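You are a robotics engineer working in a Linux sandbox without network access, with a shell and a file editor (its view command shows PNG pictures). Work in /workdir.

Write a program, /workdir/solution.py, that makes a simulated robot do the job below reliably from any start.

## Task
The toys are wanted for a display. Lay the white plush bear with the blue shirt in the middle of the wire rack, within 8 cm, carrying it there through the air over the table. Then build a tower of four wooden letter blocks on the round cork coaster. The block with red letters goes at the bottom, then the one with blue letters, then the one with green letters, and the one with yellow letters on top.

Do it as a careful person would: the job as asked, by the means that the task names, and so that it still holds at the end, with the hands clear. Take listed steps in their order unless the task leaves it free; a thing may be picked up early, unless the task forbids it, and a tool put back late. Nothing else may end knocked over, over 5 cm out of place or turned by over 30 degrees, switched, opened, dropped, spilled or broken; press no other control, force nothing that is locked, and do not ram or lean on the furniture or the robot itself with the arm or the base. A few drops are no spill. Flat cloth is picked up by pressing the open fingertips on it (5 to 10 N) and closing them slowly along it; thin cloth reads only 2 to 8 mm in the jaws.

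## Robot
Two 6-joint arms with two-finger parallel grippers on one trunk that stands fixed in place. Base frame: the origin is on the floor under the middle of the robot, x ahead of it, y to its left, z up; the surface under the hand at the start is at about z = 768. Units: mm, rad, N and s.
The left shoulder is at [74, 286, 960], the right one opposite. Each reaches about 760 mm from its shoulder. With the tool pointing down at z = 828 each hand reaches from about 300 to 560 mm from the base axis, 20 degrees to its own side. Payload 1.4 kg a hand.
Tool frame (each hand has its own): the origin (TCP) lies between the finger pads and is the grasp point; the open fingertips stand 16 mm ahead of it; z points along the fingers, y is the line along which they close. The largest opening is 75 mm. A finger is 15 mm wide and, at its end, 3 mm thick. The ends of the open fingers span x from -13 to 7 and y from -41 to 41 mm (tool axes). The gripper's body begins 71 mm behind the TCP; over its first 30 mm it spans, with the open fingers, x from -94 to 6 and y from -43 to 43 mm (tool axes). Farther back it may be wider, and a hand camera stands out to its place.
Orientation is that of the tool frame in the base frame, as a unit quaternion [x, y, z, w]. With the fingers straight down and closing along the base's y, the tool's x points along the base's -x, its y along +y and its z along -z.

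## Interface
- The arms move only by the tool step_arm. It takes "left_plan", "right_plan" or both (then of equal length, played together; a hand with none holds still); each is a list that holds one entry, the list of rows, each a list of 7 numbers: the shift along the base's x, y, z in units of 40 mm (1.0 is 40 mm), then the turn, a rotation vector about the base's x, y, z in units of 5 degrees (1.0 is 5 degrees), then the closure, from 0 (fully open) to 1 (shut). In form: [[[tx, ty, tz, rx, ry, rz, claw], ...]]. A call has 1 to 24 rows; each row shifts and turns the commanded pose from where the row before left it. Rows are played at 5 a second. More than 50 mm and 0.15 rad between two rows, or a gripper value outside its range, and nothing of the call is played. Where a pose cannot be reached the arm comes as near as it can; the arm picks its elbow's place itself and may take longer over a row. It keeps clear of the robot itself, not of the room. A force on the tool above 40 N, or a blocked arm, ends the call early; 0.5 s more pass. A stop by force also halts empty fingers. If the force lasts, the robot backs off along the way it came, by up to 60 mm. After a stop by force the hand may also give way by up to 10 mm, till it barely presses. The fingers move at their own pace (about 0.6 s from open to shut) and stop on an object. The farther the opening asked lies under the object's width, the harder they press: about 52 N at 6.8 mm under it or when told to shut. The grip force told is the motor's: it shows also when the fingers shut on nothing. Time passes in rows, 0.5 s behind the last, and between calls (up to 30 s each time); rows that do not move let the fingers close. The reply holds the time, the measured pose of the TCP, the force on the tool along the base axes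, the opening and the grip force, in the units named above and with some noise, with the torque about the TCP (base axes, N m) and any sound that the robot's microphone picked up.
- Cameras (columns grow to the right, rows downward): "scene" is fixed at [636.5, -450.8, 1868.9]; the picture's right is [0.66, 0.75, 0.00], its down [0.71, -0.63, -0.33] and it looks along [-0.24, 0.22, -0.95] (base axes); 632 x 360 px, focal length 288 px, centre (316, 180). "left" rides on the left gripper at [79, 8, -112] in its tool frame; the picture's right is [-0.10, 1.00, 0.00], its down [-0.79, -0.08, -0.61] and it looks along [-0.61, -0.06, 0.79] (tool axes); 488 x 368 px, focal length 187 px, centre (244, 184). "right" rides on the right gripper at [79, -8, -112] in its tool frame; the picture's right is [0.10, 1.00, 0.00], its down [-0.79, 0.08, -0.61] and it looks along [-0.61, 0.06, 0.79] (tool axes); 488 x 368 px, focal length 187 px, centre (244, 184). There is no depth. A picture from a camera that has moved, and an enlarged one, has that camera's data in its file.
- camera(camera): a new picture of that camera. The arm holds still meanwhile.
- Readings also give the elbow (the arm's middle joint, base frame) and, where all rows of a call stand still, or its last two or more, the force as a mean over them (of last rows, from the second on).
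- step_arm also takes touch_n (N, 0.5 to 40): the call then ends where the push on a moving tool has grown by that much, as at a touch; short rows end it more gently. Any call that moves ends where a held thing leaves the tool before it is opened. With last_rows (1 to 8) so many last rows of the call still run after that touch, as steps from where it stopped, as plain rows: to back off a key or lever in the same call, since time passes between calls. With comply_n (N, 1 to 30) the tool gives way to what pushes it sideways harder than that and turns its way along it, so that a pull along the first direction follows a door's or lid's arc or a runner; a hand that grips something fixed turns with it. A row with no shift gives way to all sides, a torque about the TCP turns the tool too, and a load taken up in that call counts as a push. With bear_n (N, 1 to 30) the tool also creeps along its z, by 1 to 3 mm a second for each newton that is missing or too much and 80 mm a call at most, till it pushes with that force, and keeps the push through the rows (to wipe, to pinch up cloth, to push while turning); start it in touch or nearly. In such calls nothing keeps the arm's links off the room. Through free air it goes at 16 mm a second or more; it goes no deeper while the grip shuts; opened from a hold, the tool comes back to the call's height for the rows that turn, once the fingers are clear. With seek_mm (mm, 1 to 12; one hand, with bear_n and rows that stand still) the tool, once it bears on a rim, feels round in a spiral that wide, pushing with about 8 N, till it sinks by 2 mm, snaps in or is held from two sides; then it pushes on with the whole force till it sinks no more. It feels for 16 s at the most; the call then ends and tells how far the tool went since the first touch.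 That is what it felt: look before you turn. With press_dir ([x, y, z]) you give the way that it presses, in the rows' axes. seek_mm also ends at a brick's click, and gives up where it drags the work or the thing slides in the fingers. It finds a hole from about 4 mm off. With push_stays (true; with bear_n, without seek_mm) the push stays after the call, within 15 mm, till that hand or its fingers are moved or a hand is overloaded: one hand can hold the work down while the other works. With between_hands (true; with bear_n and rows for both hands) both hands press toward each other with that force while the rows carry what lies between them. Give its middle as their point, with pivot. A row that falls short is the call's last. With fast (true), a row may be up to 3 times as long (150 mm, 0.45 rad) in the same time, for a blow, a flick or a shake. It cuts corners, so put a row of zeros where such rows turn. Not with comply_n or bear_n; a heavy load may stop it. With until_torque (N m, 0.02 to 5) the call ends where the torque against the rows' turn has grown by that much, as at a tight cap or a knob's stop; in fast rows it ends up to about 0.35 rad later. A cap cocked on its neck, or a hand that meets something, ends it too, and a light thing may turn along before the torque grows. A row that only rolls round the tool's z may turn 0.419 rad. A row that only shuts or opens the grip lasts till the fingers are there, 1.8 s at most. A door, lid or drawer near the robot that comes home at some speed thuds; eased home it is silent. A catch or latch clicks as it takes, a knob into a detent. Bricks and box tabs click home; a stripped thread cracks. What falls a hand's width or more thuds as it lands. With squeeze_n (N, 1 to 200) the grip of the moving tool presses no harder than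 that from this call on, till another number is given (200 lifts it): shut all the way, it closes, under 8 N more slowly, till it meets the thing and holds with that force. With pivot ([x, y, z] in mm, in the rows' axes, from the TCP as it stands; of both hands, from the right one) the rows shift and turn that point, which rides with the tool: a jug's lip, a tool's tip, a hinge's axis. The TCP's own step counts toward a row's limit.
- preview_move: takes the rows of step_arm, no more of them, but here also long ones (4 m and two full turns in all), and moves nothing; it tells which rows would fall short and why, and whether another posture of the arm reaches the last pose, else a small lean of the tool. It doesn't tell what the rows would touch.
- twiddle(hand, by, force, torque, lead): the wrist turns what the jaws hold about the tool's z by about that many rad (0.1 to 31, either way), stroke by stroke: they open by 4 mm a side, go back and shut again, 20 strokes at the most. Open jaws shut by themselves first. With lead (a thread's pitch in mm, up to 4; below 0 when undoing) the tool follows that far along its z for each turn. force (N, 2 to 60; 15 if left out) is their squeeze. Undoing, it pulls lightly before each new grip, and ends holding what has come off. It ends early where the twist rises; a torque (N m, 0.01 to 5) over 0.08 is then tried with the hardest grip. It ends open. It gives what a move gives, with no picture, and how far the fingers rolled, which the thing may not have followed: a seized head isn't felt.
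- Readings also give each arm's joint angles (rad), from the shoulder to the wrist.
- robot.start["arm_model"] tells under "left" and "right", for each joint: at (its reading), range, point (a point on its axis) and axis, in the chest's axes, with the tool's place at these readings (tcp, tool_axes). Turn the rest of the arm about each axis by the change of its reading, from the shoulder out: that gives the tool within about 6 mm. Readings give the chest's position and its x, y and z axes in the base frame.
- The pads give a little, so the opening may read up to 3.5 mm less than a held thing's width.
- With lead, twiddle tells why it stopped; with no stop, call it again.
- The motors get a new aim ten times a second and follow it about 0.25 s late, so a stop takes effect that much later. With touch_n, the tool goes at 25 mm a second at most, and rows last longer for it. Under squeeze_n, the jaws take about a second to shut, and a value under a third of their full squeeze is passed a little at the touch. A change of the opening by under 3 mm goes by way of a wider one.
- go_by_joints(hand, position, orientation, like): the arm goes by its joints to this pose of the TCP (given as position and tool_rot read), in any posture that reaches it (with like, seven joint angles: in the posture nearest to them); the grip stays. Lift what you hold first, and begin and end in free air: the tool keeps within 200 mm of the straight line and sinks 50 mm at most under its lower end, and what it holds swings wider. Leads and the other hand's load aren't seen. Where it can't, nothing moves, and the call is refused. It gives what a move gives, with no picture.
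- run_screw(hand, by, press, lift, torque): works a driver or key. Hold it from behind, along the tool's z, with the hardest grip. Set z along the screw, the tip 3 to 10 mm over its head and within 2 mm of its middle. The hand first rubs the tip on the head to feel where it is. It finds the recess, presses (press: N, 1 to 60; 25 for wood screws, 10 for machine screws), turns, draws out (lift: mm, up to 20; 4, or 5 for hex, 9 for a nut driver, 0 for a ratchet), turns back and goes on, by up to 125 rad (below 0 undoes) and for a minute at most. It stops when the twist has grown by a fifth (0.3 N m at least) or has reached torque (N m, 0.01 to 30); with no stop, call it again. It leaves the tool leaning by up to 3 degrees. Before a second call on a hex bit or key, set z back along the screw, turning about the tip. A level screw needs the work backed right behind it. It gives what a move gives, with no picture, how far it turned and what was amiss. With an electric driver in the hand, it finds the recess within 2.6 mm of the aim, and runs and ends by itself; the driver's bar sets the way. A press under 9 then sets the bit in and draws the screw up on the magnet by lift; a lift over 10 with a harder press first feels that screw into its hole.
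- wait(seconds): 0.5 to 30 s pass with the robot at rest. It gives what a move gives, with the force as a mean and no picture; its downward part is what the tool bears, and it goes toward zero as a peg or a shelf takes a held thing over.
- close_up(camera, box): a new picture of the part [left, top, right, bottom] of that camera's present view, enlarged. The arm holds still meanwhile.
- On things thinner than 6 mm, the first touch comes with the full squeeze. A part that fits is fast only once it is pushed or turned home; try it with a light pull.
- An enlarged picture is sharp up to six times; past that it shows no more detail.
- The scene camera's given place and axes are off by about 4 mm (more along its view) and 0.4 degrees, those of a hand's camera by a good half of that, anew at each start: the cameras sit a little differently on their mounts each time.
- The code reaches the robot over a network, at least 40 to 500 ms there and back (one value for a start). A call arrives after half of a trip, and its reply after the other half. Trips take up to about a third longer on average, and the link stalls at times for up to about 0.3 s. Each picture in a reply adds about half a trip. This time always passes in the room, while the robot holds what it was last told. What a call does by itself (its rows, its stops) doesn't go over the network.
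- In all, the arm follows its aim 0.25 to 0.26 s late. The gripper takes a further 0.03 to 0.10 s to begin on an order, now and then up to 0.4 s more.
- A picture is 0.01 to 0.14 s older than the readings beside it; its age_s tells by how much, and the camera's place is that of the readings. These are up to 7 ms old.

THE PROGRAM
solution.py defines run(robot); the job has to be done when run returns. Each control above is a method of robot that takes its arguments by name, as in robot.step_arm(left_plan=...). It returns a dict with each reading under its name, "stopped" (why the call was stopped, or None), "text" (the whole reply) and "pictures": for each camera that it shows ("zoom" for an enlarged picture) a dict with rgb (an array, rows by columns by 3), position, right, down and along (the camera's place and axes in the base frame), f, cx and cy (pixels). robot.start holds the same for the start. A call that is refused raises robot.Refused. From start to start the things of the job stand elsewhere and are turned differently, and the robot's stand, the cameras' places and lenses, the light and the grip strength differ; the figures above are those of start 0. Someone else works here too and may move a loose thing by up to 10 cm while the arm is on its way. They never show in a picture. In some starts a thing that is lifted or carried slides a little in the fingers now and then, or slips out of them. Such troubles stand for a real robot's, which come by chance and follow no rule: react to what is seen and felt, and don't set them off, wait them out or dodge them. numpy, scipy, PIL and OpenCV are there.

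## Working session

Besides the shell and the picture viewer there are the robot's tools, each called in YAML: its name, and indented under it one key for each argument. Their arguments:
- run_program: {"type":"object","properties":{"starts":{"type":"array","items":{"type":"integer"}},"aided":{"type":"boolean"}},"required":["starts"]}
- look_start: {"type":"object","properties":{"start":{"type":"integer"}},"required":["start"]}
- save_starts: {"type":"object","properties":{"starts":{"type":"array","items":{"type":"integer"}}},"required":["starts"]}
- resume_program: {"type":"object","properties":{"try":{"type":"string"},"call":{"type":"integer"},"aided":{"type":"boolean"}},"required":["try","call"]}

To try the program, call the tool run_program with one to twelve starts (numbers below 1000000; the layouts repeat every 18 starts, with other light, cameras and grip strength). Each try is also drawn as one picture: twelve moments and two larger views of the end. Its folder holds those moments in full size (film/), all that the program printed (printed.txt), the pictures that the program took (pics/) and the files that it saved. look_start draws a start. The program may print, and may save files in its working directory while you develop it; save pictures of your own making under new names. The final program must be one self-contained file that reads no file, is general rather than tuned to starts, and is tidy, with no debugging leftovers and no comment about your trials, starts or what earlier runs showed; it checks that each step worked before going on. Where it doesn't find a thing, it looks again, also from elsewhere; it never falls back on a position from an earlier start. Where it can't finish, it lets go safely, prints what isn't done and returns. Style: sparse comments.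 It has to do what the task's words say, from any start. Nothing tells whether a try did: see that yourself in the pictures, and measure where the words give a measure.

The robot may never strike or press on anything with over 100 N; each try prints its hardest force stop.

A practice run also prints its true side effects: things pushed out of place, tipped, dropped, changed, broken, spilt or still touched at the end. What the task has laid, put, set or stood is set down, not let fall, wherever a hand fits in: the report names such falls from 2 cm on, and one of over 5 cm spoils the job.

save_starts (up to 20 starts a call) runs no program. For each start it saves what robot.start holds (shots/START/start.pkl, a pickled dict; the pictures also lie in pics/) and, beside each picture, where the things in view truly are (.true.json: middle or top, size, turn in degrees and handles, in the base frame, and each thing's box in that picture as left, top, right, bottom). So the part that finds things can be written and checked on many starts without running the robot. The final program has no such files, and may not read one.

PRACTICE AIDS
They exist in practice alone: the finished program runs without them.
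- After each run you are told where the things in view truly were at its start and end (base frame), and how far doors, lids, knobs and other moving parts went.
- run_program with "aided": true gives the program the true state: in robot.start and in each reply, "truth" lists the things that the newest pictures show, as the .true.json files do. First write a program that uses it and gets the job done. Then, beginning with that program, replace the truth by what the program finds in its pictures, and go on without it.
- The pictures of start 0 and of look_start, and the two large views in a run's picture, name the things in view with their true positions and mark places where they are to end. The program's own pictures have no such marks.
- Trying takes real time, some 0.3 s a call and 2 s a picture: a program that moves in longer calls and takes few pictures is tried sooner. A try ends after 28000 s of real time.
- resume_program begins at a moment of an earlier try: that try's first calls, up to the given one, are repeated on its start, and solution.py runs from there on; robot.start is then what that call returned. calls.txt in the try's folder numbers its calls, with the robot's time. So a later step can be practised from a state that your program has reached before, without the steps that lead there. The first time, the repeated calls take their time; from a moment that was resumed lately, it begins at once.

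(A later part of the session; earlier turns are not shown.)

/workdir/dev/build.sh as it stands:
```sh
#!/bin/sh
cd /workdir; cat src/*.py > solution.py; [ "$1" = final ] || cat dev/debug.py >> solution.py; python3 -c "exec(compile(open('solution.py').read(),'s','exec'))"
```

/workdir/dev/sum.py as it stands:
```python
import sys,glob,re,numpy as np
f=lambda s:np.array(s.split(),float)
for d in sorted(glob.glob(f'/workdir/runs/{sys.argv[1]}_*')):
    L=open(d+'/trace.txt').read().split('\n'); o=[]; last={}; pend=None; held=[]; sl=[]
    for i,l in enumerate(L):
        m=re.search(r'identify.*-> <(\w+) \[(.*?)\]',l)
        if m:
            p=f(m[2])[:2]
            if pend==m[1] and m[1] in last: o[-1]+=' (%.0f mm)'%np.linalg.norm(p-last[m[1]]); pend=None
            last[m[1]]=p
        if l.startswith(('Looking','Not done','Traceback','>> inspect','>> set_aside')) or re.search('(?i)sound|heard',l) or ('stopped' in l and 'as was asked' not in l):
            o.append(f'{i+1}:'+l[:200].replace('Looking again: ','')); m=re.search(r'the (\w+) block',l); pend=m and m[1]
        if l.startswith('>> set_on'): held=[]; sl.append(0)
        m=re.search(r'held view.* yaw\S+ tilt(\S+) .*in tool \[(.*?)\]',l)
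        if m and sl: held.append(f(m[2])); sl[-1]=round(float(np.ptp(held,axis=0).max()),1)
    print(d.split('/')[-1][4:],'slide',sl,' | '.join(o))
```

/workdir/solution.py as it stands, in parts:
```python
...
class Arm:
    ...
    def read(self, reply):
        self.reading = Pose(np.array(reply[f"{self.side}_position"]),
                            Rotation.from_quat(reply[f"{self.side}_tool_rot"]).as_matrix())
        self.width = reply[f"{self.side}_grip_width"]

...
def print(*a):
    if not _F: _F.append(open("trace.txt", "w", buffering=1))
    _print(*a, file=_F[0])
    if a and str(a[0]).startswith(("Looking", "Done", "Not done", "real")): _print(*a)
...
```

```bash
cd /workdir && cp -r src src_022 && python3 dev/sum.py 022 | cut -c1-1300; dev/build.sh && cat dev/stress.py >> solution.py
```

```text
start143 slide [0.1, 0.1, 0.3, 0.4] 104:Looking: TURN OVER blue [-0. -0. -1.] | 135:>> inspect <blue [319.8 -58.8 785. ] yaw45 tilt0.0 s1.00> | 158:>> set_aside <blue plain[-0.7  0.7  0. ] [319.8 -58.8 785. ] yaw45 tilt0.0 s1.00> | 190:>> inspect <blue [364.2 -60.5 785. ] yaw45 tilt0.0 s1.00> | 256:the green block has moved. (78 mm) | 314:Looking: TURN OVER yellow [-0. -0. -1.] | 346:>> inspect <yellow [ 376.4 -118.3  785. ] yaw43 tilt0.0 s0.51> | 369:Looking: TURN OVER yellow [-0.7  0.7  0. ] | 398:>> inspect < [297.5 -58.8 785. ] yaw40 tilt0.0 s0.76> | 412:>> inspect <yellow plain[-0.  0.  1.] [321.2 -63.5 785. ] yaw40 tilt0.0 s0.76> | 426:>> set_aside <yellow plain[-0.  0.  1.] [320.6 -63.8 785. ] yaw40 tilt0.0 s0.76> | 455:>> inspect <yellow [375.4 124.2 785. ] yaw44 tilt0.0 s0.83> | 478:>> set_aside <yellow plain[ 0.7  0.7 -0. ] [375.4 124.2 785. ] yaw44 tilt0.0 s0.83> | 509:>> inspect <yellow [ 370.4 -129.1  785. ] yaw45 tilt0.0 s0.86>
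start151 slide [0.2, 0.1, 0.1, 0.1] 52:Looking: TURN OVER red [-0. -0. -1.] | 88:>> inspect <red [377.8 113.6 785. ] yaw7 tilt0.0 s1.00> | 114:the red block lies at another height than it seemed. (97 mm) | 126:>> inspect <red [310.5  42.7 785. ] yaw6 tilt0.0 s1.00> | 140:>> set_aside <red plain[ 0.1 -1.  -0.1] [310.5  42.7 785. ] yaw6 tilt0.0 s1.00> | 173:>> inspect <red [327.6 115.4 785. ] yaw47 tilt0.0 s1.00> | 237:Looking: TURN OVER blue [-0. -0. -1.] | 267:>> inspect <blue [ 421.9 -118.2  785. ] yaw1 tilt0.0 s1.00> | 290:Looking: TURN OVER blue [-0.  1. -0.] | 320:>> inspect < [318.8 105.  785. ] yaw-43 tilt0.0 s0.37> | 334:>> inspect <blue plain[-0. -0.  1.] [324.8 124.6 785. ] yaw-43 tilt0.0 s0.37> | 348:>> set_aside <blue plain[-0. -0.  1.] [324.3 125.  785. ] yaw-43 tilt0.0 s0.37> | 379:>> inspect <blue [380.  110.4 785. ] yaw45 tilt0.0 s1.00> | 402:>> set_aside <blue plain[0.7 0.7 0. ] [380.  110.4 785. ] yaw45 tilt0.0 s1.00> | 432:>> inspect <blue [327.2 125.8 785. ] yaw43 tilt0.0 s1.00>
start155 slide [0.3, 0.2, 0.3, 0.2] 108:Looking: TURN OVER blue [-0. -0. -1.] | 141:>> inspect <blue [328.  -10.3 785. ] yaw42 tilt0.0 s1.00> | 164:Looking: TURN OVER blue [-0.7  0.7 -0. ] | 193:>> inspect <blue [327.1 108.5 785. ] yaw44 tilt0.0 s1.00> | 284:Looking: TURN OVER yellow [-0. -0. -1.] | 314:>> inspect <yellow [376.8 117.3 785. ] yaw46 tilt0.0 s1.00> | 337:>> set_aside <yellow plain[-0.7 -0.7 -0. ] [376.8 117.3 785. ] yaw46 tilt0.0 s1.00> | 365:>> inspect <yellow [415.5  -2.5 785. ] yaw45 tilt0.0 s1.00>
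start157 slide [2.8, 0.2, 0.1, 0.2] 121:Looking: TURN OVER blue [-0. -0. -1.] | 161:>> inspect <blue [381.6 113.3 785. ] yaw47 tilt0.0 s0.76> | 184:Looking: TURN OVER blue [ 0.7  0.7 -0.1] | 217:>> inspect < [323.8  28.8 785. ] yaw-2 tilt0.0 s0.44> | 231:>> inspect <blue plain[-0.  0.  1.] [322.4  40.  785. ] yaw-2 tilt0.0 s0.44> | 245:>> set_aside <blue plain[-0. -0.  1.] [322.4  39.6 785. ] yaw-2 tilt0.0 s0.44> | 275:>> inspect <blue [371.6 134.9 785. ] yaw44 tilt0.0 s0.69> | 298:>> set_aside <blue plain[ 0.7  0.7 -0. ] [371.6 134.9 785. ] yaw44 tilt0.0 s0.69> | 326:>> inspect <blue [313.9  46.8 785. ] yaw47 tilt0.0 s0.67> | 421:Looking: TURN OVER yellow [-0. -0. -1.] | 453:>> inspect <yellow [428.8 -64.8 785. ] yaw48 tilt0.0 s0.75> | 476:>> set_aside <yellow plain[ 0.7 -0.7  0. ] [428.8 -64.8 785. ] yaw48 tilt0.0 s0.75> | 505:>> inspect <yellow [360.2 115.3 785. ] yaw45 tilt0.0 s0.66>
start171 slide [0.2, 0.1, 0.3, 0.2] 106:Looking: TURN OVER blue [-0. -0. -1.] | 136:>> inspect <blue [ 369.9 -117.7  785. ] yaw-1 tilt0.0 s1.00> | 150:>> set_aside <blue plain[-0.  1. -0.] [ 369.9 -117.7  785. ] yaw-1 tilt0.0 s1.00> | 183:>> inspect <blue [ 424.9 -118.3  785. ] yaw87 tilt0.0 s1.00> | 237:Looking: TURN OVER green [-0. -0. -1.] | 265:>> inspect <green [327.2 115.4 785. ] yaw44 tilt0.0 s0.97> | 288:Looking: TURN OVER green [-0.7 -0.7  0. ] | 316:>> inspect < [ 373.8 -140.   785. ] yaw45 tilt0.0 s0.41> | 330:>> inspect <green plain[ 0. -0.  1.] [ 362.9 -123.1  785. ] yaw45 tilt0.0 s0.41> | 344:>> set_aside <green plain[ 0. -0.  1.] [ 363.2 -123.   785. ] yaw45 tilt0.0 s0.41> | 373:>> inspect <green [ 321.8 -127.2  785. ] yaw43 tilt0.0 s0.50> | 396:>> set_aside <green plain[ 0.7 -0.7 -0. ] [ 321.8 -127.2  785. ] yaw43 tilt0.0 s0.50> | 424:>> inspect <green [367.7 115.9 785. ]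 yaw-0 tilt0.0 s0.86> | 438:>> set_aside <green plain[ 1. -0. -0.] [367.7 115.9 785. ] yaw-0 tilt0.0 s0.86> | 467:>> inspect <green [ 416.2 -115.4  785. ] yaw1 tilt0.0 s1.00>
start172 slide [0.2, 0.2, 0.1, 0.1] 103:Looking: TURN OVER blue [-0. -0. -1.] | 138:>> inspect <blue [ 377.  -127.3  785. ] yaw2 tilt0.0 s1.00> | 161:Looking: TURN OVER blue [-0.  1. -0.] | 193:>> inspect < [425.  117.5 785. ] yaw2 tilt0.0 s0.35> | 207:>> inspect <blue plain[ 0. -0.  1.] [412.2 122.6 785. ] yaw2 tilt0.0 s0.35> | 221:>> set_aside <blue plain[-0. -0.  1.] [412.1 123.4 785. ] yaw2 tilt0.0 s0.35> | 253:>> inspect <blue [ 368.3 -122.4  785. ] yaw46 tilt0.0 s1.00> | 276:>> set_aside <blue plain[ 0.7 -0.7  0. ] [ 368.3 -122.4  785. ] yaw46 tilt0.0 s1.00> | 304:>> inspect <blue [ 414.9 -115.7  785. ] yaw-1 tilt0.0 s1.00> | 355:Looking: TURN OVER green [-0. -0. -1.] | 384:>> inspect <green [ 379.3 -120.6  785. ] yaw45 tilt0.0 s1.00> | 407:>> set_aside <green plain[-0.7  0.7 -0. ] [ 379.3 -120.6  785. ] yaw45 tilt0.0 s1.00> | 442:>> inspect <green [415.8 115.2 785. ] yaw46 tilt0.0 s1.00>
```

run_program:
  starts: [144,145,146,147,148,149,150,152]

```text
start 144: the program ran to its end; ended at 537 s after 308 calls; force stops 0; side effects: none; picture: runs/023_start144/film.png
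truly, at the start (base frame, mm): plush toy middle [337.0, -253.0, 797.0]; wire rack top [386.0, -558.0, 778.0], turned -50.0 degrees; letter block middle [256.0, 40.0, 785.0], turned 109.0 degrees; coaster top [285.0, -70.0, 774.0], turned -36.0 degrees; letter block middle [471.0, -187.0, 785.0], turned 33.0 degrees; letter block middle [422.0, 109.0, 785.0], turned 51.0 degrees; letter block middle [416.0, 13.0, 785.0], turned 25.0 degrees; coaster middle [285.0, -70.0, 771.0], turned -36.0 degrees; wire rack middle [386.0, -558.0, 823.0], turned -51.0 degrees
truly, at the end (base frame, mm): plush toy middle [379.0, -570.0, 805.0]; wire rack top [386.0, -558.0, 778.0], turned -50.0 degrees; letter block middle [288.0, -71.0, 791.0], turned 128.0 degrees; coaster top [285.0, -70.0, 774.0], turned -36.0 degrees; letter block middle [288.0, -71.0, 825.0], turned 38.0 degrees; letter block middle [288.0, -70.0, 859.0], turned 38.0 degrees; letter block middle [286.0, -72.0, 893.0], turned 38.0 degrees; wire rack middle [386.0, -558.0, 823.0], turned -51.0 degrees
truly, parts that move: latch of network plug A turns from 0 (shut) to 4 (open) degrees: -0 at the start, -0 to -0 on the way, -0 at the end
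Looking: DROP bear at row 2 of 7
Looking again: the load slipped out.
Looking: DROP red at row 3 of 10
Looking again: the load slipped out.
Looking: DROP blue at row 2 of 3
Looking again: the load slipped out.
Done: the bear lies in the rack and the tower stands on the coaster.
real 1050 s, cpu 191 s, 180 pictures

start 145: the program ran to its end; ended at 813 s after 517 calls; force stops 0; side effects: block green was dropped, not set down; picture: runs/023_start145/film.png
truly, at the start (base frame, mm): plush toy middle [387.0, -203.0, 797.0]; wire rack top [518.0, -499.0, 778.0], turned -172.0 degrees; letter block middle [391.0, 226.0, 785.0], turned -156.0 degrees; coaster top [369.0, -32.0, 774.0], turned -31.0 degrees; letter block middle [497.0, -93.0, 785.0], turned 8.0 degrees; letter block middle [506.0, 116.0, 785.0], turned 76.0 degrees; letter block middle [543.0, -9.0, 785.0], turned 163.0 degrees; coaster middle [369.0, -32.0, 771.0], turned -31.0 degrees
truly, at the end (base frame, mm): plush toy middle [499.0, -512.0, 803.0]; wire rack top [518.0, -499.0, 778.0], turned -172.0 degrees; letter block middle [373.0, -35.0, 791.0], turned 134.0 degrees; coaster top [370.0, -32.0, 774.0], turned -31.0 degrees; letter block middle [375.0, -35.0, 825.0], turned 45.0 degrees; letter block middle [137.0, -113.0, 63.0], turned 133.0 degrees; letter block middle [543.0, -9.0, 785.0], turned 163.0 degrees
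truly, parts that move: latch of network plug A turns from 0 (shut) to 4 (open) degrees: -0 at the start, -0 to -0 on the way, -0 at the end
Looking: DROP bear at row 4 of 7
Looking again: the load slipped out.
Looking: DROP red at row 6 of 18
Looking again: the load slipped out.
Looking: DROP green at row 0 of 3
Looking again: the load slipped out.
Looking again: not found: green block.
Looking again: not found: green block.
Looking again: not found: green block.
Looking again: not found: green block.
Looking again: not found: green block.
Looking again: not found: green block.
Not done: stack the green block, stack the yellow block.
real 1490 s, cpu 360 s, 362 pictures

start 146: the program ran to its end; ended at 545 s after 291 calls; force stops 0; side effects: none; picture: runs/023_start146/film.png
truly, at the start (base frame, mm): plush toy middle [337.0, -203.0, 797.0]; wire rack top [453.0, -496.0, 778.0], turned -117.0 degrees; letter block middle [328.0, 166.0, 785.0], turned -42.0 degrees; coaster top [300.0, -45.0, 774.0], turned -169.0 degrees; letter block middle [431.0, -80.0, 785.0], turned 160.0 degrees; letter block middle [457.0, 224.0, 785.0], turned 42.0 degrees; letter block middle [485.0, 38.0, 785.0], turned -67.0 degrees; coaster middle [300.0, -45.0, 771.0], turned -169.0 degrees; wire rack middle [453.0, -496.0, 823.0], turned -118.0 degrees
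truly, at the end (base frame, mm): plush toy middle [449.0, -467.0, 803.0]; wire rack top [453.0, -496.0, 778.0], turned -117.0 degrees; letter block middle [302.0, -44.0, 791.0], turned 34.0 degrees; coaster top [301.0, -45.0, 774.0], turned -169.0 degrees; letter block middle [303.0, -44.0, 825.0], turned 124.0 degrees; letter block middle [300.0, -44.0, 859.0], turned 34.0 degrees; letter block middle [300.0, -44.0, 893.0], turned -56.0 degrees; wire rack middle [453.0, -496.0, 823.0], turned -118.0 degrees
truly, parts that move: latch of network plug A turns from 0 (shut) to 4 (open) degrees: -0 at the start, -0 to -0 on the way, -0 at the end
Looking again: the red block has moved.
Looking: DROP red at row 1 of 5
Looking again: the load slipped out.
Looking: DROP blue at row 3 of 12
Looking again: the load slipped out.
Looking: DROP green at row 2 of 4
Done: the bear lies in the rack and the tower stands on the coaster.
real 1019 s, cpu 196 s, 164 pictures

start 147: the program ran to its end; ended at 380 s after 233 calls; force stops 0; side effects: none; picture: runs/023_start147/film.png
truly, at the start (base frame, mm): plush toy middle [337.0, -253.0, 797.0]; wire rack top [399.0, -613.0, 778.0], turned 91.0 degrees; letter block middle [257.0, 33.0, 785.0], turned 51.0 degrees; coaster top [336.0, -115.0, 774.0], turned 2.0 degrees; letter block middle [481.0, -187.0, 785.0], turned -4.0 degrees; letter block middle [414.0, -25.0, 785.0], turned -2.0 degrees; letter block middle [492.0, -90.0, 785.0], turned -15.0 degrees; coaster middle [336.0, -115.0, 771.0], turned 2.0 degrees; wire rack middle [399.0, -613.0, 823.0], turned 90.0 degrees
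truly, at the end (base frame, mm): plush toy middle [414.0, -591.0, 803.0]; wire rack top [399.0, -613.0, 778.0], turned 91.0 degrees; letter block middle [337.0, -116.0, 791.0], turned 35.0 degrees; coaster top [336.0, -115.0, 774.0], turned 2.0 degrees; letter block middle [339.0, -114.0, 825.0], turned 35.0 degrees; letter block middle [339.0, -115.0, 859.0], turned -55.0 degrees; letter block middle [339.0, -116.0, 893.0], turned -56.0 degrees; wire rack middle [399.0, -613.0, 823.0], turned 90.0 degrees
Looking: DROP bear at row 5 of 23
Looking again: the load slipped out.
Done: the bear lies in the rack and the tower stands on the coaster.
real 835 s, cpu 160 s, 137 pictures

start 148: the program ran to its end; ended at 613 s after 314 calls; force stops 0; side effects: none; picture: runs/023_start148/film.png
truly, at the start (base frame, mm): plush toy middle [337.0, -253.0, 797.0]; wire rack top [399.0, -571.0, 778.0], turned 52.0 degrees; letter block middle [299.0, 99.0, 785.0], turned -127.0 degrees; coaster top [309.0, -63.0, 774.0], turned -143.0 degrees; letter block middle [493.0, -183.0, 785.0], turned 144.0 degrees; letter block middle [395.0, 64.0, 785.0], turned 127.0 degrees; letter block middle [486.0, -77.0, 785.0], turned 61.0 degrees; coaster middle [309.0, -63.0, 771.0], turned -143.0 degrees; wire rack middle [399.0, -571.0, 823.0], turned 51.0 degrees
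truly, at the end (base frame, mm): plush toy middle [389.0, -560.0, 804.0]; wire rack top [399.0, -571.0, 778.0], turned 52.0 degrees; letter block middle [309.0, -66.0, 791.0], turned -54.0 degrees; coaster top [308.0, -67.0, 774.0], turned -141.0 degrees; letter block middle [310.0, -66.0, 825.0], turned -144.0 degrees; letter block middle [311.0, -67.0, 859.0], turned 126.0 degrees; letter block middle [310.0, -64.0, 893.0], turned 36.0 degrees; wire rack middle [399.0, -571.0, 823.0], turned 51.0 degrees
Looking: DROP bear at row 9 of 24
Looking again: the load slipped out.
Looking: DROP red at row 7 of 12
Looking again: the load slipped out.
Looking again: the blue block has moved.
Looking: DROP green at row 3 of 13
Looking again: the load slipped out.
Done: the bear lies in the rack and the tower stands on the coaster.
real 1120 s, cpu 204 s, 176 pictures

start 149: the program ran to its end; ended at 739 s after 404 calls; force stops 0; side effects: none; picture: runs/023_start149/film.png
truly, at the start (base frame, mm): plush toy middle [287.0, -203.0, 797.0]; wire rack top [407.0, -500.0, 778.0], turned -40.0 degrees; letter block middle [208.0, 109.0, 785.0], turned 27.0 degrees; coaster top [243.0, -34.0, 774.0], turned -146.0 degrees; letter block middle [361.0, -63.0, 785.0], turned 1.0 degrees; letter block middle [341.0, 204.0, 785.0], turned 123.0 degrees; letter block middle [389.0, 27.0, 785.0], turned 140.0 degrees; coaster middle [243.0, -34.0, 771.0], turned -146.0 degrees; wire rack middle [407.0, -500.0, 823.0], turned -42.0 degrees; network plug A middle [711.0, -57.0, 774.0], turned 110.0 degrees
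truly, at the end (base frame, mm): plush toy middle [402.0, -501.0, 807.0]; letter block middle [242.0, -32.0, 791.0], turned 30.0 degrees; coaster top [243.0, -34.0, 774.0], turned -146.0 degrees; letter block middle [242.0, -30.0, 825.0], turned -61.0 degrees; letter block middle [242.0, -30.0, 859.0], turned 119.0 degrees; letter block middle [243.0, -32.0, 893.0], turned 119.0 degrees; wire rack middle [407.0, -500.0, 823.0], turned -42.0 degrees
truly, parts that move: latch of network plug A turns from 0 (shut) to 4 (open) degrees: -0 at the start, -0 to -0 on the way, -0 at the end
Looking: DROP bear at row 13 of 23
Looking again: the load slipped out.
Looking again: the right arm fell short.
Looking: DROP blue at row 4 of 5
Looking again: the load slipped out.
Done: the bear lies in the rack and the tower stands on the coaster.
real 1323 s, cpu 266 s, 229 pictures

start 150: the program ran to its end; ended at 771 s after 481 calls; force stops 0; side effects: block blue tipped; block blue was dropped, not set down; picture: runs/023_start150/film.png
truly, at the start (base frame, mm): plush toy middle [337.0, -203.0, 797.0]; wire rack top [451.0, -509.0, 778.0], turned 60.0 degrees; letter block middle [290.0, 107.0, 785.0], turned -36.0 degrees; coaster top [287.0, -37.0, 774.0], turned 65.0 degrees; letter block middle [463.0, -111.0, 785.0], turned 142.0 degrees; letter block middle [333.0, 175.0, 785.0], turned 151.0 degrees; letter block middle [445.0, -18.0, 785.0], turned 62.0 degrees; coaster middle [287.0, -37.0, 771.0], turned 65.0 degrees; wire rack middle [451.0, -509.0, 823.0], turned 59.0 degrees
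truly, at the end (base frame, mm): plush toy middle [446.0, -491.0, 804.0]; wire rack top [451.0, -509.0, 778.0], turned 60.0 degrees; letter block middle [289.0, -35.0, 791.0], turned 34.0 degrees; coaster top [287.0, -37.0, 774.0], turned 65.0 degrees; letter block middle [-153.0, -136.0, 63.0], turned 10.0 degrees; letter block middle [333.0, 175.0, 785.0], turned 151.0 degrees; letter block middle [498.0, 65.0, 785.0], turned 64.0 degrees; wire rack middle [451.0, -509.0, 823.0], turned 59.0 degrees
truly, parts that move: latch of network plug A turns from 0 (shut) to 4 (open) degrees: -0 at the start, -0 to -0 on the way, -0 at the end
Looking: DROP bear at row 6 of 21
Looking again: the load slipped out.
Looking: DROP red at row 1 of 18
Looking: DROP blue at row 17 of 18
Looking again: the load slipped out.
Looking again: the blue block was not where it seemed to be.
Looking again: the blue block was not where it seemed to be.
Looking again: not found: blue block.
Looking again: not found: blue block.
Looking again: not found: blue block.
Looking again: not found: blue block.
Not done: stack the blue block, stack the green block, stack the yellow block.
real 1427 s, cpu 327 s, 348 pictures

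start 152: the program ran to its end; ended at 528 s after 313 calls; force stops 0; side effects: none; picture: runs/023_start152/film.png
truly, at the start (base frame, mm): plush toy middle [337.0, -203.0, 797.0]; wire rack top [418.0, -591.0, 778.0], turned 178.0 degrees; letter block middle [270.0, 115.0, 785.0], turned 7.0 degrees; coaster top [280.0, -41.0, 774.0], turned 114.0 degrees; letter block middle [482.0, -52.0, 785.0], turned 50.0 degrees; letter block middle [334.0, 104.0, 785.0], turned -177.0 degrees; letter block middle [475.0, 21.0, 785.0], turned 117.0 degrees; coaster middle [280.0, -41.0, 771.0], turned 114.0 degrees; wire rack middle [418.0, -591.0, 823.0], turned 176.0 degrees
truly, at the end (base frame, mm): plush toy middle [399.0, -570.0, 803.0]; wire rack top [418.0, -591.0, 778.0], turned 178.0 degrees; letter block middle [281.0, -42.0, 791.0], turned -57.0 degrees; coaster top [280.0, -41.0, 774.0], turned 114.0 degrees; letter block middle [280.0, -39.0, 825.0], turned 123.0 degrees; letter block middle [281.0, -42.0, 859.0], turned 123.0 degrees; letter block middle [282.0, -44.0, 893.0], turned 123.0 degrees; wire rack middle [418.0, -591.0, 823.0], turned 176.0 degrees
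truly, parts that move: latch of network plug A turns from 0 (shut) to 4 (open) degrees: -0 at the start, -0 to -0 on the way, -0 at the end
Looking: DROP bear at row 5 of 7
Looking again: the load slipped out.
Looking: DROP blue at row 4 of 5
Looking: DROP green at row 2 of 16
Looking again: the load slipped out.
Looking: DROP yellow at row 5 of 15
Looking again: the load slipped out.
Done: the bear lies in the rack and the tower stands on the coaster.
real 1036 s, cpu 179 s, 178 pictures
```

```bash
cd /workdir; diff -rq src src_022; tail -5 solution.py; python3 dev/sum.py 023 | cut -c1-900; for s in 145 150; do echo; n=$(grep -n "DROP" runs/023_start$s/trace.txt | tail -1 | cut -d: -f1); sed -n "$((n-8)),$((n+6))p" runs/023_start$s/trace.txt | cut -c1-210; done
```

```text
            s.r.step_arm(**{key: [[[0] * 6 + [0.2]] * 2]}); s.r.step_arm(**{key: [[[0] * 6 + [1]] * 3]})
            return _step(s, **{key: [rows[i:]]})
        _S["armed"][0] -= 1
    return _step(s, **k)
_Spy.step_arm = _st
start144 slide [0, 0.2, 0.0, 0.1, 0.2, 0.4] 34:Looking: DROP bear at row 2 of 7 | 37:the load slipped out. | 98:Looking: DROP red at row 3 of 10 | 101:the load slipped out. | 114:>> inspect <red [253.2  58.9 785. ] yaw22 tilt0.0 s0.99> | 196:Looking: DROP blue at row 2 of 3 | 199:the load slipped out. | 208:>> inspect <blue [296.  -56.3 825. ] yaw68 tilt0.0 s0.73>
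start145 slide [0, 0.1, 0.2, 0.0] 35:Looking: DROP bear at row 4 of 7 | 38:the load slipped out. | 104:Looking: DROP red at row 6 of 18 | 107:the load slipped out. | 120:>> inspect <red [407.8 184.4 785. ] yaw9 tilt0.0 s1.00> | 256:Looking: DROP green at row 0 of 3 | 258:the load slipped out. | 288:not found: green block. | 315:not found: green block. | 342:not found: green block. | 369:not found: green block. | 396:not found: green block. | 423:not found: green block. | 424:Not done: stack the green block, stack the yellow block.
start146 slide [0.0, 0.1, 0, 0.1, 21.2, 0.1] 59:the red block has moved. (93 mm) | 90:Looking: DROP red at row 1 of 5 | 93:the load slipped out. | 106:>> inspect <red [322.5 -31.7 791. ] yaw34 tilt0.0 s0.79> | 198:Looking: DROP blue at row 3 of 12 | 201:the load slipped out. | 211:>> inspect <blue [420.2 -79.8 785. ] yaw74 tilt0.0 s0.75> | 297:Looking: DROP green at row 2 of 4
start147 slide [0.1, 0.1, 0.7, 0.2] 33:Looking: DROP bear at row 5 of 23 | 36:the load slipped out.
start148 slide [0, 0.1, 0.1, 0, 0.2, 0.2] 32:Looking: DROP bear at row 9 of 24 | 35:the load slipped out. | 104:Looking: DROP red at row 7 of 12 | 107:the load slipped out. | 120:>> inspect <red [327.    4.4 785. ] yaw43 tilt0.0 s1.00> | 205:the blue block has moved. (67 mm) | 279:Looking: DROP green at row 3 of 13 | 282:the load slipped out. | 291:>> inspect <green [394.2  57.7 785. ] yaw34 tilt0.0 s0.99>
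start149 slide [0.1, 0.0, 0.1, 0.2, 0.4] 32:Looking: DROP bear at row 13 of 23 | 35:the load slipped out. | 138:the right arm fell short. | 232:Looking: DROP blue at row 4 of 5 | 235:the load slipped out. | 245:>> inspect <blue [333.9  27.9 785. ] yaw62 tilt0.0 s1.00> | 259:>> set_aside <blue plain[-0.9  0.5  0. ] [333.9  27.9 785. ] yaw62 tilt0.0 s1.00> | 290:>> inspect <blue [370.7 -60.5 785. ] yaw44 tilt0.0 s1.00> | 304:>> set_aside <blue plain[0.7 0.7 0. ] [370.7 -60.5 785. ] yaw44 tilt0.0 s1.00> | 337:>> inspect <blue [ 359.6 -116.6  785. ] yaw46 tilt0.0 s1.00>
start150 slide [0.2, 0] 33:Looking: DROP bear at row 6 of 21 | 36:the load slipped out. | 107:Looking: DROP red at row 1 of 18 | 155:Looking: DROP blue at row 17 of 18 | 158:the load slipped out. | 184:>> inspect < [447.3 -57.2 785. ] yaw65 tilt0.0 s0.33> | 213:the blue block was not where it seemed to be. | 243:>> inspect < [319.5 136.3 785. ] yaw65 tilt0.0 s0.23> | 272:the blue block was not where it seemed to be. | 303:not found: blue block. | 334:not found: blue block. | 364:not found: blue block. | 392:not found: blue block. | 393:Not done: stack the blue block, stack the green block, stack the yellow block.
start152 slide [0.1, 22.3, 0, 0.4, 0, 0.4] 35:Looking: DROP bear at row 5 of 7 | 38:the load slipped out. | 177:Looking: DROP blue at row 4 of 5 | 207:Looking: DROP green at row 2 of 16 | 210:the load slipped out. | 219:>> inspect <green [307.9 134.3 785. ] yaw4 tilt0.0 s1.00> | 296:Looking: DROP yellow at row 5 of 15 | 299:the load slipped out. | 307:>> inspect <yellow [432.1   4.7 785. ] yaw28 tilt0.0 s0.99>

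   seek_standing view127 <green [510.9 125.4 785. ] yaw-15 tilt0.0 s1.00> 20 -> <green [510.5 124.6 784.6] yaw-15 tilt0.1 s1.00>
   true_up d [0.4 0.8 0.4] [ 0.1 -0.1  0.2] s1.00 shift [ 3.4 15.9 -5.7] twist [ 2.   1.9 -1.6] tool < [511.  127.2 790.7] yaw166 tilt28.9 s0.00>
   #211 move t=365.6 left rows 4 at [507.7, 111.5, 795.9] w 33.0 F [-2.6, 0.9, 1.4] 
>> set_on left <green [510.9 125.4 785. ] yaw-15 tilt0.0 s1.00> <blue [377.4 -26.1 825. ] yaw44 tilt0.0 s0.00> <blue [377.4 -26.1 859. ] yaw44 tilt0.0 s0.00>
   #212 move t=369.3 left rows 15 at [372.7, -39.3, 901.5] w 33.0 F [3.8, -4.2, 0.6] 
   held view128 <green [375.9 -24.2 890.6] yaw-44 tilt1.4 s0.92> in tool [ 2.2 -1.2  4.8]
   seek_standing view128 <blue [377.4 -26.1 825. ] yaw44 tilt0.0 s0.00> 22 -> <blue [376.9 -28.9 828.2] yaw44 tilt0.2 s1.00>
   true_up d [ 0.5  2.7 -3.2] [ 0.1 -0.2  0.3] s1.00 shift [ 3.6 18.6 -8.9] twist [ 1.7  1.8 -1.8] held <green [376.1 -21.6 887.4] yaw-44 tilt1.3 s0.92>
Looking: DROP green at row 0 of 3
   #214 move t=373.5 left rows 3 at [375.6, -44.7, 893.6] w 0.2 F [2.9, -3.1, 2.3] 
Looking again: the load slipped out.
   #215 move t=374.8 left rows 2 at [374.4, -44.4, 892.8] w 74.7 F [0.9, -0.6, 0.6] 
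>> survey
   #216 move t=380.5 left rows 24 at [208.2, 530.2, 989.7] w 74.7 F [3.5, 3.5, 1.7] 
   #217 move t=382.7 left rows 8 at [64.8, 506.0, 1006.5] w 74.7 F [-0.2, 2.9, 1.2] 

   #140 move t=257.4 right rows 5 at [460.1, -102.0, 838.1] w 74.6 F [0.2, 1.6, 1.7] 
   seek_standing view91 <blue [ 464.3 -120.3  785. ] yaw-38 tilt0.0 s0.75> 20 -> <blue [ 464.7 -121.   785.1] yaw-38 tilt0.0 s1.00>
   true_up d [-0.4  0.7 -0.1] [-0.   0.   0.1] s1.00 shift [  5.9 -17.   -4.5] twist [ 2.5  0.2 -0.7] tool < [ 465.4 -119.4  833.7] yaw142 tilt22.2 s0.00>
   #142 move t=259.2 right rows 5 at [459.3, -103.0, 795.2] w 74.6 F [-1.8, -0.5, 1.7] 
   seek_standing view92 <blue [ 464.3 -120.3  785. ] yaw-38 tilt0.0 s0.75> 20 -> <blue [ 464.1 -120.5  784.7] yaw-38 tilt0.2 s1.00>
   true_up d [0.2 0.2 0.3] [ 0.2  0.  -0. ] s1.00 shift [  6.1 -16.8  -4.2] twist [ 2.4  0.3 -0.7] tool < [ 464.7 -120.3  791.4] yaw141 tilt21.1 s0.00>
   #144 move t=261.3 right rows 4 at [459.1, -103.2, 794.5] w 33.1 F [1.6, 0.8, 3.2] 
>> set_on right <blue [ 464.3 -120.3  785. ] yaw-38 tilt0.0 s0.75> <red [286.9 -45.8 791. ] yaw-56 tilt0.0 s0.00> <red [286.9 -45.8 825. ] yaw-56 tilt0.0 s0.00>
Looking: DROP blue at row 17 of 18
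   #145 move t=265.4 right rows 17 at [284.3, -30.2, 868.7] w 33.1 F [-0.1, -1.7, -0.3] 
   #146 move t=269.0 right rows 1 at [284.1, -30.1, 868.8] w 0.1 F [2.3, 1.1, -0.2] 
Looking again: the load slipped out.
   #147 move t=270.4 right rows 2 at [284.1, -30.0, 868.8] w 75.1 F [2.0, 1.6, -1.4] 
>> survey
   #148 move t=276.2 right rows 24 at [113.3, -511.7, 993.5] w 75.1 F [-2.1, 0.9, -5.0] 
```

```bash
cd /workdir && sed -n 108,175p runs/023_start149/trace.txt | cut -c1-420; grep -n -B3 "fell short" runs/018_start113/trace.txt runs/020_start131/trace.txt | cut -c1-520
```

```text
   #112 move t=246.0 right rows 10 at [403.8, -508.1, 823.9] w 6.4 F [-2.1, 0.8, 5.2] 
   #113 move t=247.4 right rows 2 at [405.7, -510.8, 816.1] w 75.2 F [-0.6, -0.6, 2.0] 
   #114 move t=250.7 right rows 13 at [402.4, -508.6, 862.3] w 75.2 F [2.0, -0.1, -3.1] 
>> survey
   #115 move t=255.7 right rows 21 at [66.7, -535.7, 1007.0] w 75.2 F [1.4, -2.4, 1.8] 
   find_rack view-1 (130, -900, 730, 400) -> < [ 414. -500.  778.] yaw138 tilt0.0 s0.26>
   find_bear view-1 (130, -900, 730, 400) -> < [ 410. -508.  798.] yaw-48 tilt0.0 s1.69>
   find_coaster view-1 (130, -900, 730, 400) -> < [250. -38. 774.] yaw0 tilt0.0 s0.80>
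   identify view84 < [215.  106.2 785. ] yaw25 tilt0.0 s0.60> ('red', 'blue', 'green', 'yellow') -> <red [215.1 104.7 787.6] yaw27 tilt0.3 s1.00>
   identify view85 < [347.5 200.  785. ] yaw35 tilt0.0 s0.48> ('red', 'blue', 'green', 'yellow') -> <green [347.1 199.9 786. ] yaw33 tilt0.5 s0.82>
   identify view86 < [396.2  23.8 785. ] yaw50 tilt0.0 s0.40> ('red', 'blue', 'green', 'yellow') -> <yellow [395.1  22.3 798.3] yaw50 tilt0.6 s1.00>
   identify view87 < [367.5 -47.5 785. ] yaw80 tilt0.0 s0.36> ('red', 'blue', 'green', 'yellow') -> <blue [367.1 -48.4 787.9] yaw84 tilt0.1 s1.00>
>> stack
   << plan <red [214.6 105.2 785. ] yaw27 tilt0.0 s1.00> [4] [16] -> (right, Stance(16.2 < [214.6 105.2 791. ] yaw-153 tilt0.0 s0.00> w62))
>> take_block right <red [214.6 105.2 785. ] yaw27 tilt0.0 s1.00> Stance(16.2 < [214.6 105.2 791. ] yaw-153 tilt0.0 s0.00> w62)
   #130 move t=285.5 right rows 2 at [66.4, -534.9, 1006.8] w 62.0 F [-0.5, -0.8, -0.2] 
   #131 move t=291.3 right rows 24 at [338.0, -22.0, 917.1] w 62.0 F [-3.3, -3.1, -0.2] 
   #132 move t=293.1 right rows 6 at [210.6, 89.2, 909.4] w 62.0 F [-2.3, -5.0, -0.8] 
   seek_standing view88 <red [214.6 105.2 785. ] yaw27 tilt0.0 s1.00> 50 -> <red [197.8 140.2 788.1] yaw27 tilt1.0 s0.88>
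   true_up d [ 16.8 -35.   -3.1] [-0.4  0.9 -0.5] s0.88 shift [ 23.4 -20.1 -12. ] twist [ 4.   1.4 -3.2] tool < [233.5  70.  897.2] yaw-154 tilt0.9 s0.00>
   #134 move t=296.2 right rows 8 at [191.3, 124.4, 846.7] w 62.0 F [-1.2, -4.5, -0.6] 
   seek_standing view89 <red [214.6 105.2 785. ] yaw27 tilt0.0 s1.00> 20 -> <red [210.8 107.8 784.8] yaw27 tilt0.6 s1.00>
   true_up d [ 3.8 -2.6  0.2] [-0.5 -0.2 -0.3] s1.00 shift [ 27.  -22.3 -11.7] twist [ 4.6  1.4 -2.9] tool < [217.8 102.9 835.1] yaw-154 tilt0.8 s0.00>
   #136 move t=297.4 right rows 1 at [190.4, 130.3, 844.8] w 62.0 F [1.7, 2.6, 0.9] 
   seek_standing view90 <red [214.6 105.2 785. ] yaw27 tilt0.0 s1.00> 20 -> <red [214.2 105.5 785.6] yaw26 tilt0.1 s1.00>
   true_up d [ 0.4 -0.3 -0.6] [-0.1 -0.1  0.1] s1.00 shift [ 27.3 -22.4 -12.3] twist [ 4.8  1.4 -3.1] tool < [217.3 108.5 832.3] yaw-153 tilt0.5 s0.00>
   #138 move t=298.7 right rows 1 at [187.0, 125.9, 840.2] w 62.0 F [0.5, -0.3, 0.2] 
   seek_standing view91 <red [214.6 105.2 785. ] yaw27 tilt0.0 s1.00> 20 -> <red [215.2 104.7 785.4] yaw27 tilt0.1 s1.00>
   true_up d [-0.6  0.6 -0.4] [ 0. -0. -0.] s1.00 shift [ 26.7 -21.9 -12.7] twist [ 4.7  1.4 -3.1] tool < [214.  104.4 827.6] yaw-154 tilt0.5 s0.00>
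   #140 move t=299.8 right rows 4 at [186.9, 126.1, 840.2] w 62.0 F [0.1, 1.6, 0.5]  right hand out of reach, approached as far as the arm can: row 1 (row 1: the arm would meet the robot's body; short by 8.0 mm and 0.0 rad)
Looking again: the right arm fell short.
>> survey
   #141 move t=305.6 right rows 24 at [399.9, -324.5, 956.0] w 62.0 F [7.6, -1.6, 2.0] 
   #142 move t=309.5 right rows 16 at [41.7, -502.5, 1014.6] w 62.0 F [0.7, -2.6, 2.4] 
   find_rack view-1 (130, -900, 730, 400) -> < [ 414. -500.  778.] yaw138 tilt0.0 s0.26>
   find_bear view-1 (130, -900, 730, 400) -> < [ 410. -508.  798.] yaw-48 tilt0.0 s1.69>
   find_coaster view-1 (130, -900, 730, 400) -> < [250. -38. 774.] yaw0 tilt0.0 s0.80>
   identify view102 < [215.  106.2 785. ] yaw25 tilt0.0 s0.61> ('red', 'blue', 'green', 'yellow') -> <red [215.  104.8 787.1] yaw27 tilt0.4 s1.00>
   identify view103 < [347.5 200.  785. ] yaw35 tilt0.0 s0.48> ('red', 'blue', 'green', 'yellow') -> <green [347.1 199.7 786.5] yaw33 tilt0.5 s0.82>
   identify view104 < [396.2  23.8 785. ] yaw50 tilt0.0 s0.40> ('red', 'blue', 'green', 'yellow') -> <yellow [395.1  22.3 798.4] yaw50 tilt0.5 s1.00>
   identify view105 < [367.5 -47.5 785. ] yaw80 tilt0.0 s0.36> ('red', 'blue', 'green', 'yellow') -> <blue [367.1 -48.4 788.3] yaw84 tilt0.1 s1.00>
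>> stack
   << plan <red [214.6 105.2 785. ] yaw27 tilt0.0 s1.00> [4] [16] -> (left, Stance(18.3 < [214.6 105.2 791. ] yaw-153 tilt0.0 s0.00> w62))
>> take_block left <red [214.6 105.2 785. ] yaw27 tilt0.0 s1.00> Stance(18.3 < [214.6 105.2 791. ] yaw-153 tilt0.0 s0.00> w62)
   #157 move t=338.4 left rows 2 at [69.5, 519.7, 999.1] w 61.9 F [-0.5, 1.2, 0.0] 
   #158 move t=343.6 left rows 22 at [215.7, 103.1, 902.1] w 61.9 F [-0.3, 0.5, -0.1] 
   seek_standing view106 <red [214.6 105.2 785. ] yaw27 tilt0.0 s1.00> 50 -> <red [203.7 109.6 786.5] yaw27 tilt2.2 s0.65>
   true_up d [10.9 -4.4 -1.5] [ 0.4 -2.1  0.1] s0.65 shift [ 6.5 -5.  -1.2] twist [ 0.6 -2.1 -0.1] tool < [222.1  98.  901.3] yaw-153 tilt2.7 s0.00>
   #160 move t=346.3 left rows 7 at [208.1, 111.6, 833.0] w 61.9 F [-0.6, -0.5, 2.3] 
   seek_standing view107 <red [214.6 105.2 785. ] yaw27 tilt0.0 s1.00> 20 -> <red [214.3 105.2 784.3] yaw27 tilt0.4 s0.86>
   true_up d [0.3 0.1 0.7] [ 0.3 -0.3 -0.2] s0.86 shift [ 6.6 -5.2 -0.5] twist [ 0.5 -2.5  0.1] tool < [214.2 106.6 832.4] yaw-154 tilt1.2 s0.00>
   #162 move t=348.4 left rows 5 at [208.6, 108.9, 791.0] w 61.9 F [-0.7, 0.5, 2.8] 
   seek_standing view108 <red [214.6 105.2 785. ] yaw27 tilt0.0 s1.00> 20 -> <red [214.3 104.6 784.6] yaw27 tilt0.2 s1.00>
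   true_up d [0.3 0.6 0.4] [-0.2 -0.   0. ] s1.00 shift [ 6.9 -4.5 -0.1] twist [ 0.7 -2.4  0. ] tool < [215.4 104.4 790.8] yaw-153 tilt0.3 s0.00>
   #164 move t=350.4 left rows 4 at [208.0, 109.6, 789.5] w 33.3 F [-0.4, -0.4, 1.2] 
>> set_on left <red [214.6 105.2 785. ] yaw27 tilt0.0 s1.00> < [249.8 -37.3 774. ] yaw0 tilt0.0 s0.80> < [249.8 -37.3 791. ] yaw-61 tilt0.0 s0.00>
   #165 move t=354.3 left rows 15 at [243.1, -32.6, 835.8] w 33.3 F [-2.2, 4.3, 1.0] 
   held view109 <red [250.2 -38.2 831.8] yaw29 tilt0.3 s1.00> in tool [ 0.4 -1.   4.1]
   seek_coaster view109 < [249.8 -37.3 774. ] yaw0 tilt0.0 s0.80> 22 -> < [249.4 -36.1 774.6] yaw-0 tilt0.6 s0.88>
   true_up d [ 0.5 -1.2 -0.6] [0.2 0.6 0. ] s0.88 shift [ 8.  -5.9 -0.7] twist [ 0.3 -2.   0. ] held <red [251.2 -39.6 831.2] yaw29 tilt0.6 s1.00>
   #167 move t=356.3 left rows 5 at [243.4, -32.3, 812.7] w 33.3 F [-0.2, -0.2, 1.6] 
   held view110 <red [251.5 -39.4 807.7] yaw29 tilt0.7 s1.00> in tool [ 0.4 -1.   4. ]
   seek_coaster view110 < [249.8 -37.3 774. ] yaw0 tilt0.0 s0.80> 8 -> < [250.8 -37.7 773.8] yaw-0 tilt0.4 s0.85>
   true_up d [-0.9  0.4  0.2] [-0.1  0.4  0. ] s0.85 shift [ 7.3 -5.5 -0.5] twist [ 0.1 -1.6  0. ] held <red [250.8 -38.9 807.9] yaw29 tilt1.1 s1.00>
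   #169 move t=357.5 left rows 1 at [241.0, -28.9, 805.5] w 33.3 F [-2.8, 4.6, 1.6] 
   held view111 <red [248.2 -35.5 801. ] yaw29 tilt0.3 s0.96> in tool [ 0.4 -1.   4. ]
   seek_coaster view111 < [249.8 -37.3 774. ] yaw0 tilt0.0 s0.80> 8 -> < [249.2 -37.3 773.9] yaw-0 tilt0.2 s0.85>
   true_up d [0.6 0.  0.1] [-0.1  0.2  0. ] s0.85 shift [ 8.  -5.4 -0.4] twist [ 0.1 -1.4  0. ] held <red [248.9 -35.5 801.1] yaw29 tilt0.3 s0.96>
runs/018_start113/trace.txt-96-   #110 move t=207.4 right rows 1 at [196.2, 130.2, 837.6] w 61.9 F [-0.2, -0.6, 0.9] 
runs/018_start113/trace.txt-97-   seek_standing view75 <red [211.4 111.7 785. ] yaw26 tilt0.0 s1.00> 20 -> None
runs/018_start113/trace.txt-98-   #112 move t=209.1 right rows 4 at [196.0, 130.5, 822.8] w 61.9 F [1.3, 0.8, 1.7]  right hand out of reach, approached as far as the arm can: row 3 (row 3: the arm would meet the robot's body; short by 10.0 mm and 0.0 rad)
runs/018_start113/trace.txt:99:Looking again: the right arm fell short.
--
runs/020_start131/trace.txt-64-   seek_standing view45 <red [212.4 111.1 785. ] yaw0 tilt90.0 s0.88> 20 -> <red [212.1 111.4 785.3] yaw-43 tilt89.8 s1.00>
runs/020_start131/trace.txt-65-   true_up d [ 0.3 -0.3 -0.3] [-0.2 -0.2  0.1] s1.00 shift [ 17.1  -9.  -17.3] twist [-1.5  4.3  0.1] tool < [216.3 105.2 834.2] yaw-62 tilt50.1 s0.00>
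runs/020_start131/trace.txt-66-   #68 move t=154.5 right rows 5 at [200.2, 115.7, 833.3] w 52.1 F [1.3, -0.3, 0.8]  right hand out of reach, approached as far as the arm can: row 3 (row 3: the arm would meet the robot's body; short by 5.0 mm and 0.0 rad)
runs/020_start131/trace.txt:67:Looking again: the right arm fell short.
```

```bash
cd /workdir && dev/build.sh final && awk 'length>120{print FILENAME": "FNR": "length": "$0}' src/*.py; python3 -m pyflakes solution.py 2>&1 | head; python3 - <<'E'
import ast,re,collections
s=open('/workdir/solution.py').read(); t=ast.parse(s)
names=[n.name for n in ast.walk(t) if isinstance(n,(ast.FunctionDef,ast.ClassDef))]
names+=[x.id for n in t.body if isinstance(n,ast.Assign) for tg in n.targets for x in ast.walk(tg) if isinstance(x,ast.Name)]
names+=[a.name for n in t.body if isinstance(n,(ast.Import,ast.ImportFrom)) for a in n.names]
print('used once or never:',[(n,len(re.findall(r'\b'+n+r'\b',s))) for n in names if len(re.findall(r'\b'+n+r'\b',s))<2])
for f in ast.walk(t):
    if isinstance(f,ast.FunctionDef):
        loads={x.id for x in ast.walk(f) if isinstance(x,ast.Name) and isinstance(x.ctx,ast.Load)}
        st={x.id for x in ast.walk(f) if isinstance(x,ast.Name) and isinstance(x.ctx,ast.Store)}|{a.arg for a in f.args.args}
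        u=st-loads-{'_','self'}
        if u: print(f.name,u)
print(len(s.split('\n')))
E
grep -n "#" solution.py
```

```text
src/b_vision.py: 229: 123:     score = filtered(cork, unit_sum((r > 22) & (r < COASTER_R - 2)) - unit_sum((r > COASTER_R + 4) & (r < COASTER_R + 16)))
src/d_job.py: 19: 122: ROLL_HOLDS = [(10, Pose(np.array([8.0, 0, 8]), hand_rot(0, -0.7))), (30, Pose(np.array([-8.0, 0, 8]), hand_rot(0, 0.87)))]
src/d_job.py: 279: 122:                 place = pick and goals and best_stance(arm, goals, hold, size, self.posts(thing, goals[0][1].p[2] - HALF))
python3.13: No module named pyflakes
used once or never: [('run', 1), ('PANEL', 1), ('numpy', 1)]
1385
15:PLATE = (164.0, 400.0, 853.0)  # front, half width and top of the plate that the arms stand on
17:# Parts of the table to search, as (x0, y0, x1, y1).
20:# Shapes of the things, in mm.
22:PANEL, FRAME = 12.65, 13.6  # half widths on a block's face: the pale panel, the painted line round it
27:# The lying bear as balls (x, y, z, radius) about its neck, with x toward its feet.
31:# Weights on log(r, g, b) under which a block's paint is darker than its panel and its wood.
33:# The way in which log(r, g, b) changes from the panel to the paint.
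42:# ---------------------------------------------------------------- geometry
106:    plain: np.ndarray = field(default_factory=lambda: -UP)  # the way a block's unpainted face looks, zero if unknown
193:# ---------------------------------------------------------------- seeing
245:# For each of a cube's 24 painted lines: its face's normal, the way out from the face's middle, its own way.
543:# ---------------------------------------------------------------- room for the hand
607:# ---------------------------------------------------------------- cameras and arms
855:# ---------------------------------------------------------------- the job
870:# Poses of the tool in a thing's frame, each with its cost. Leaning back, the camera cannot see a tower.
936:    # ------------------------------------------------------------ finding things
1101:                    if seen.plain[2] > 0.7:  # the fixed camera places a plain top only roughly
1121:    # ------------------------------------------------------------ planning
1147:    # ------------------------------------------------------------ the bear
1209:    # ------------------------------------------------------------ the blocks
1238:        # A block is easiest to roll far out, with its plain face looking away from the robot.
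1337:    # ------------------------------------------------------------ the whole
```

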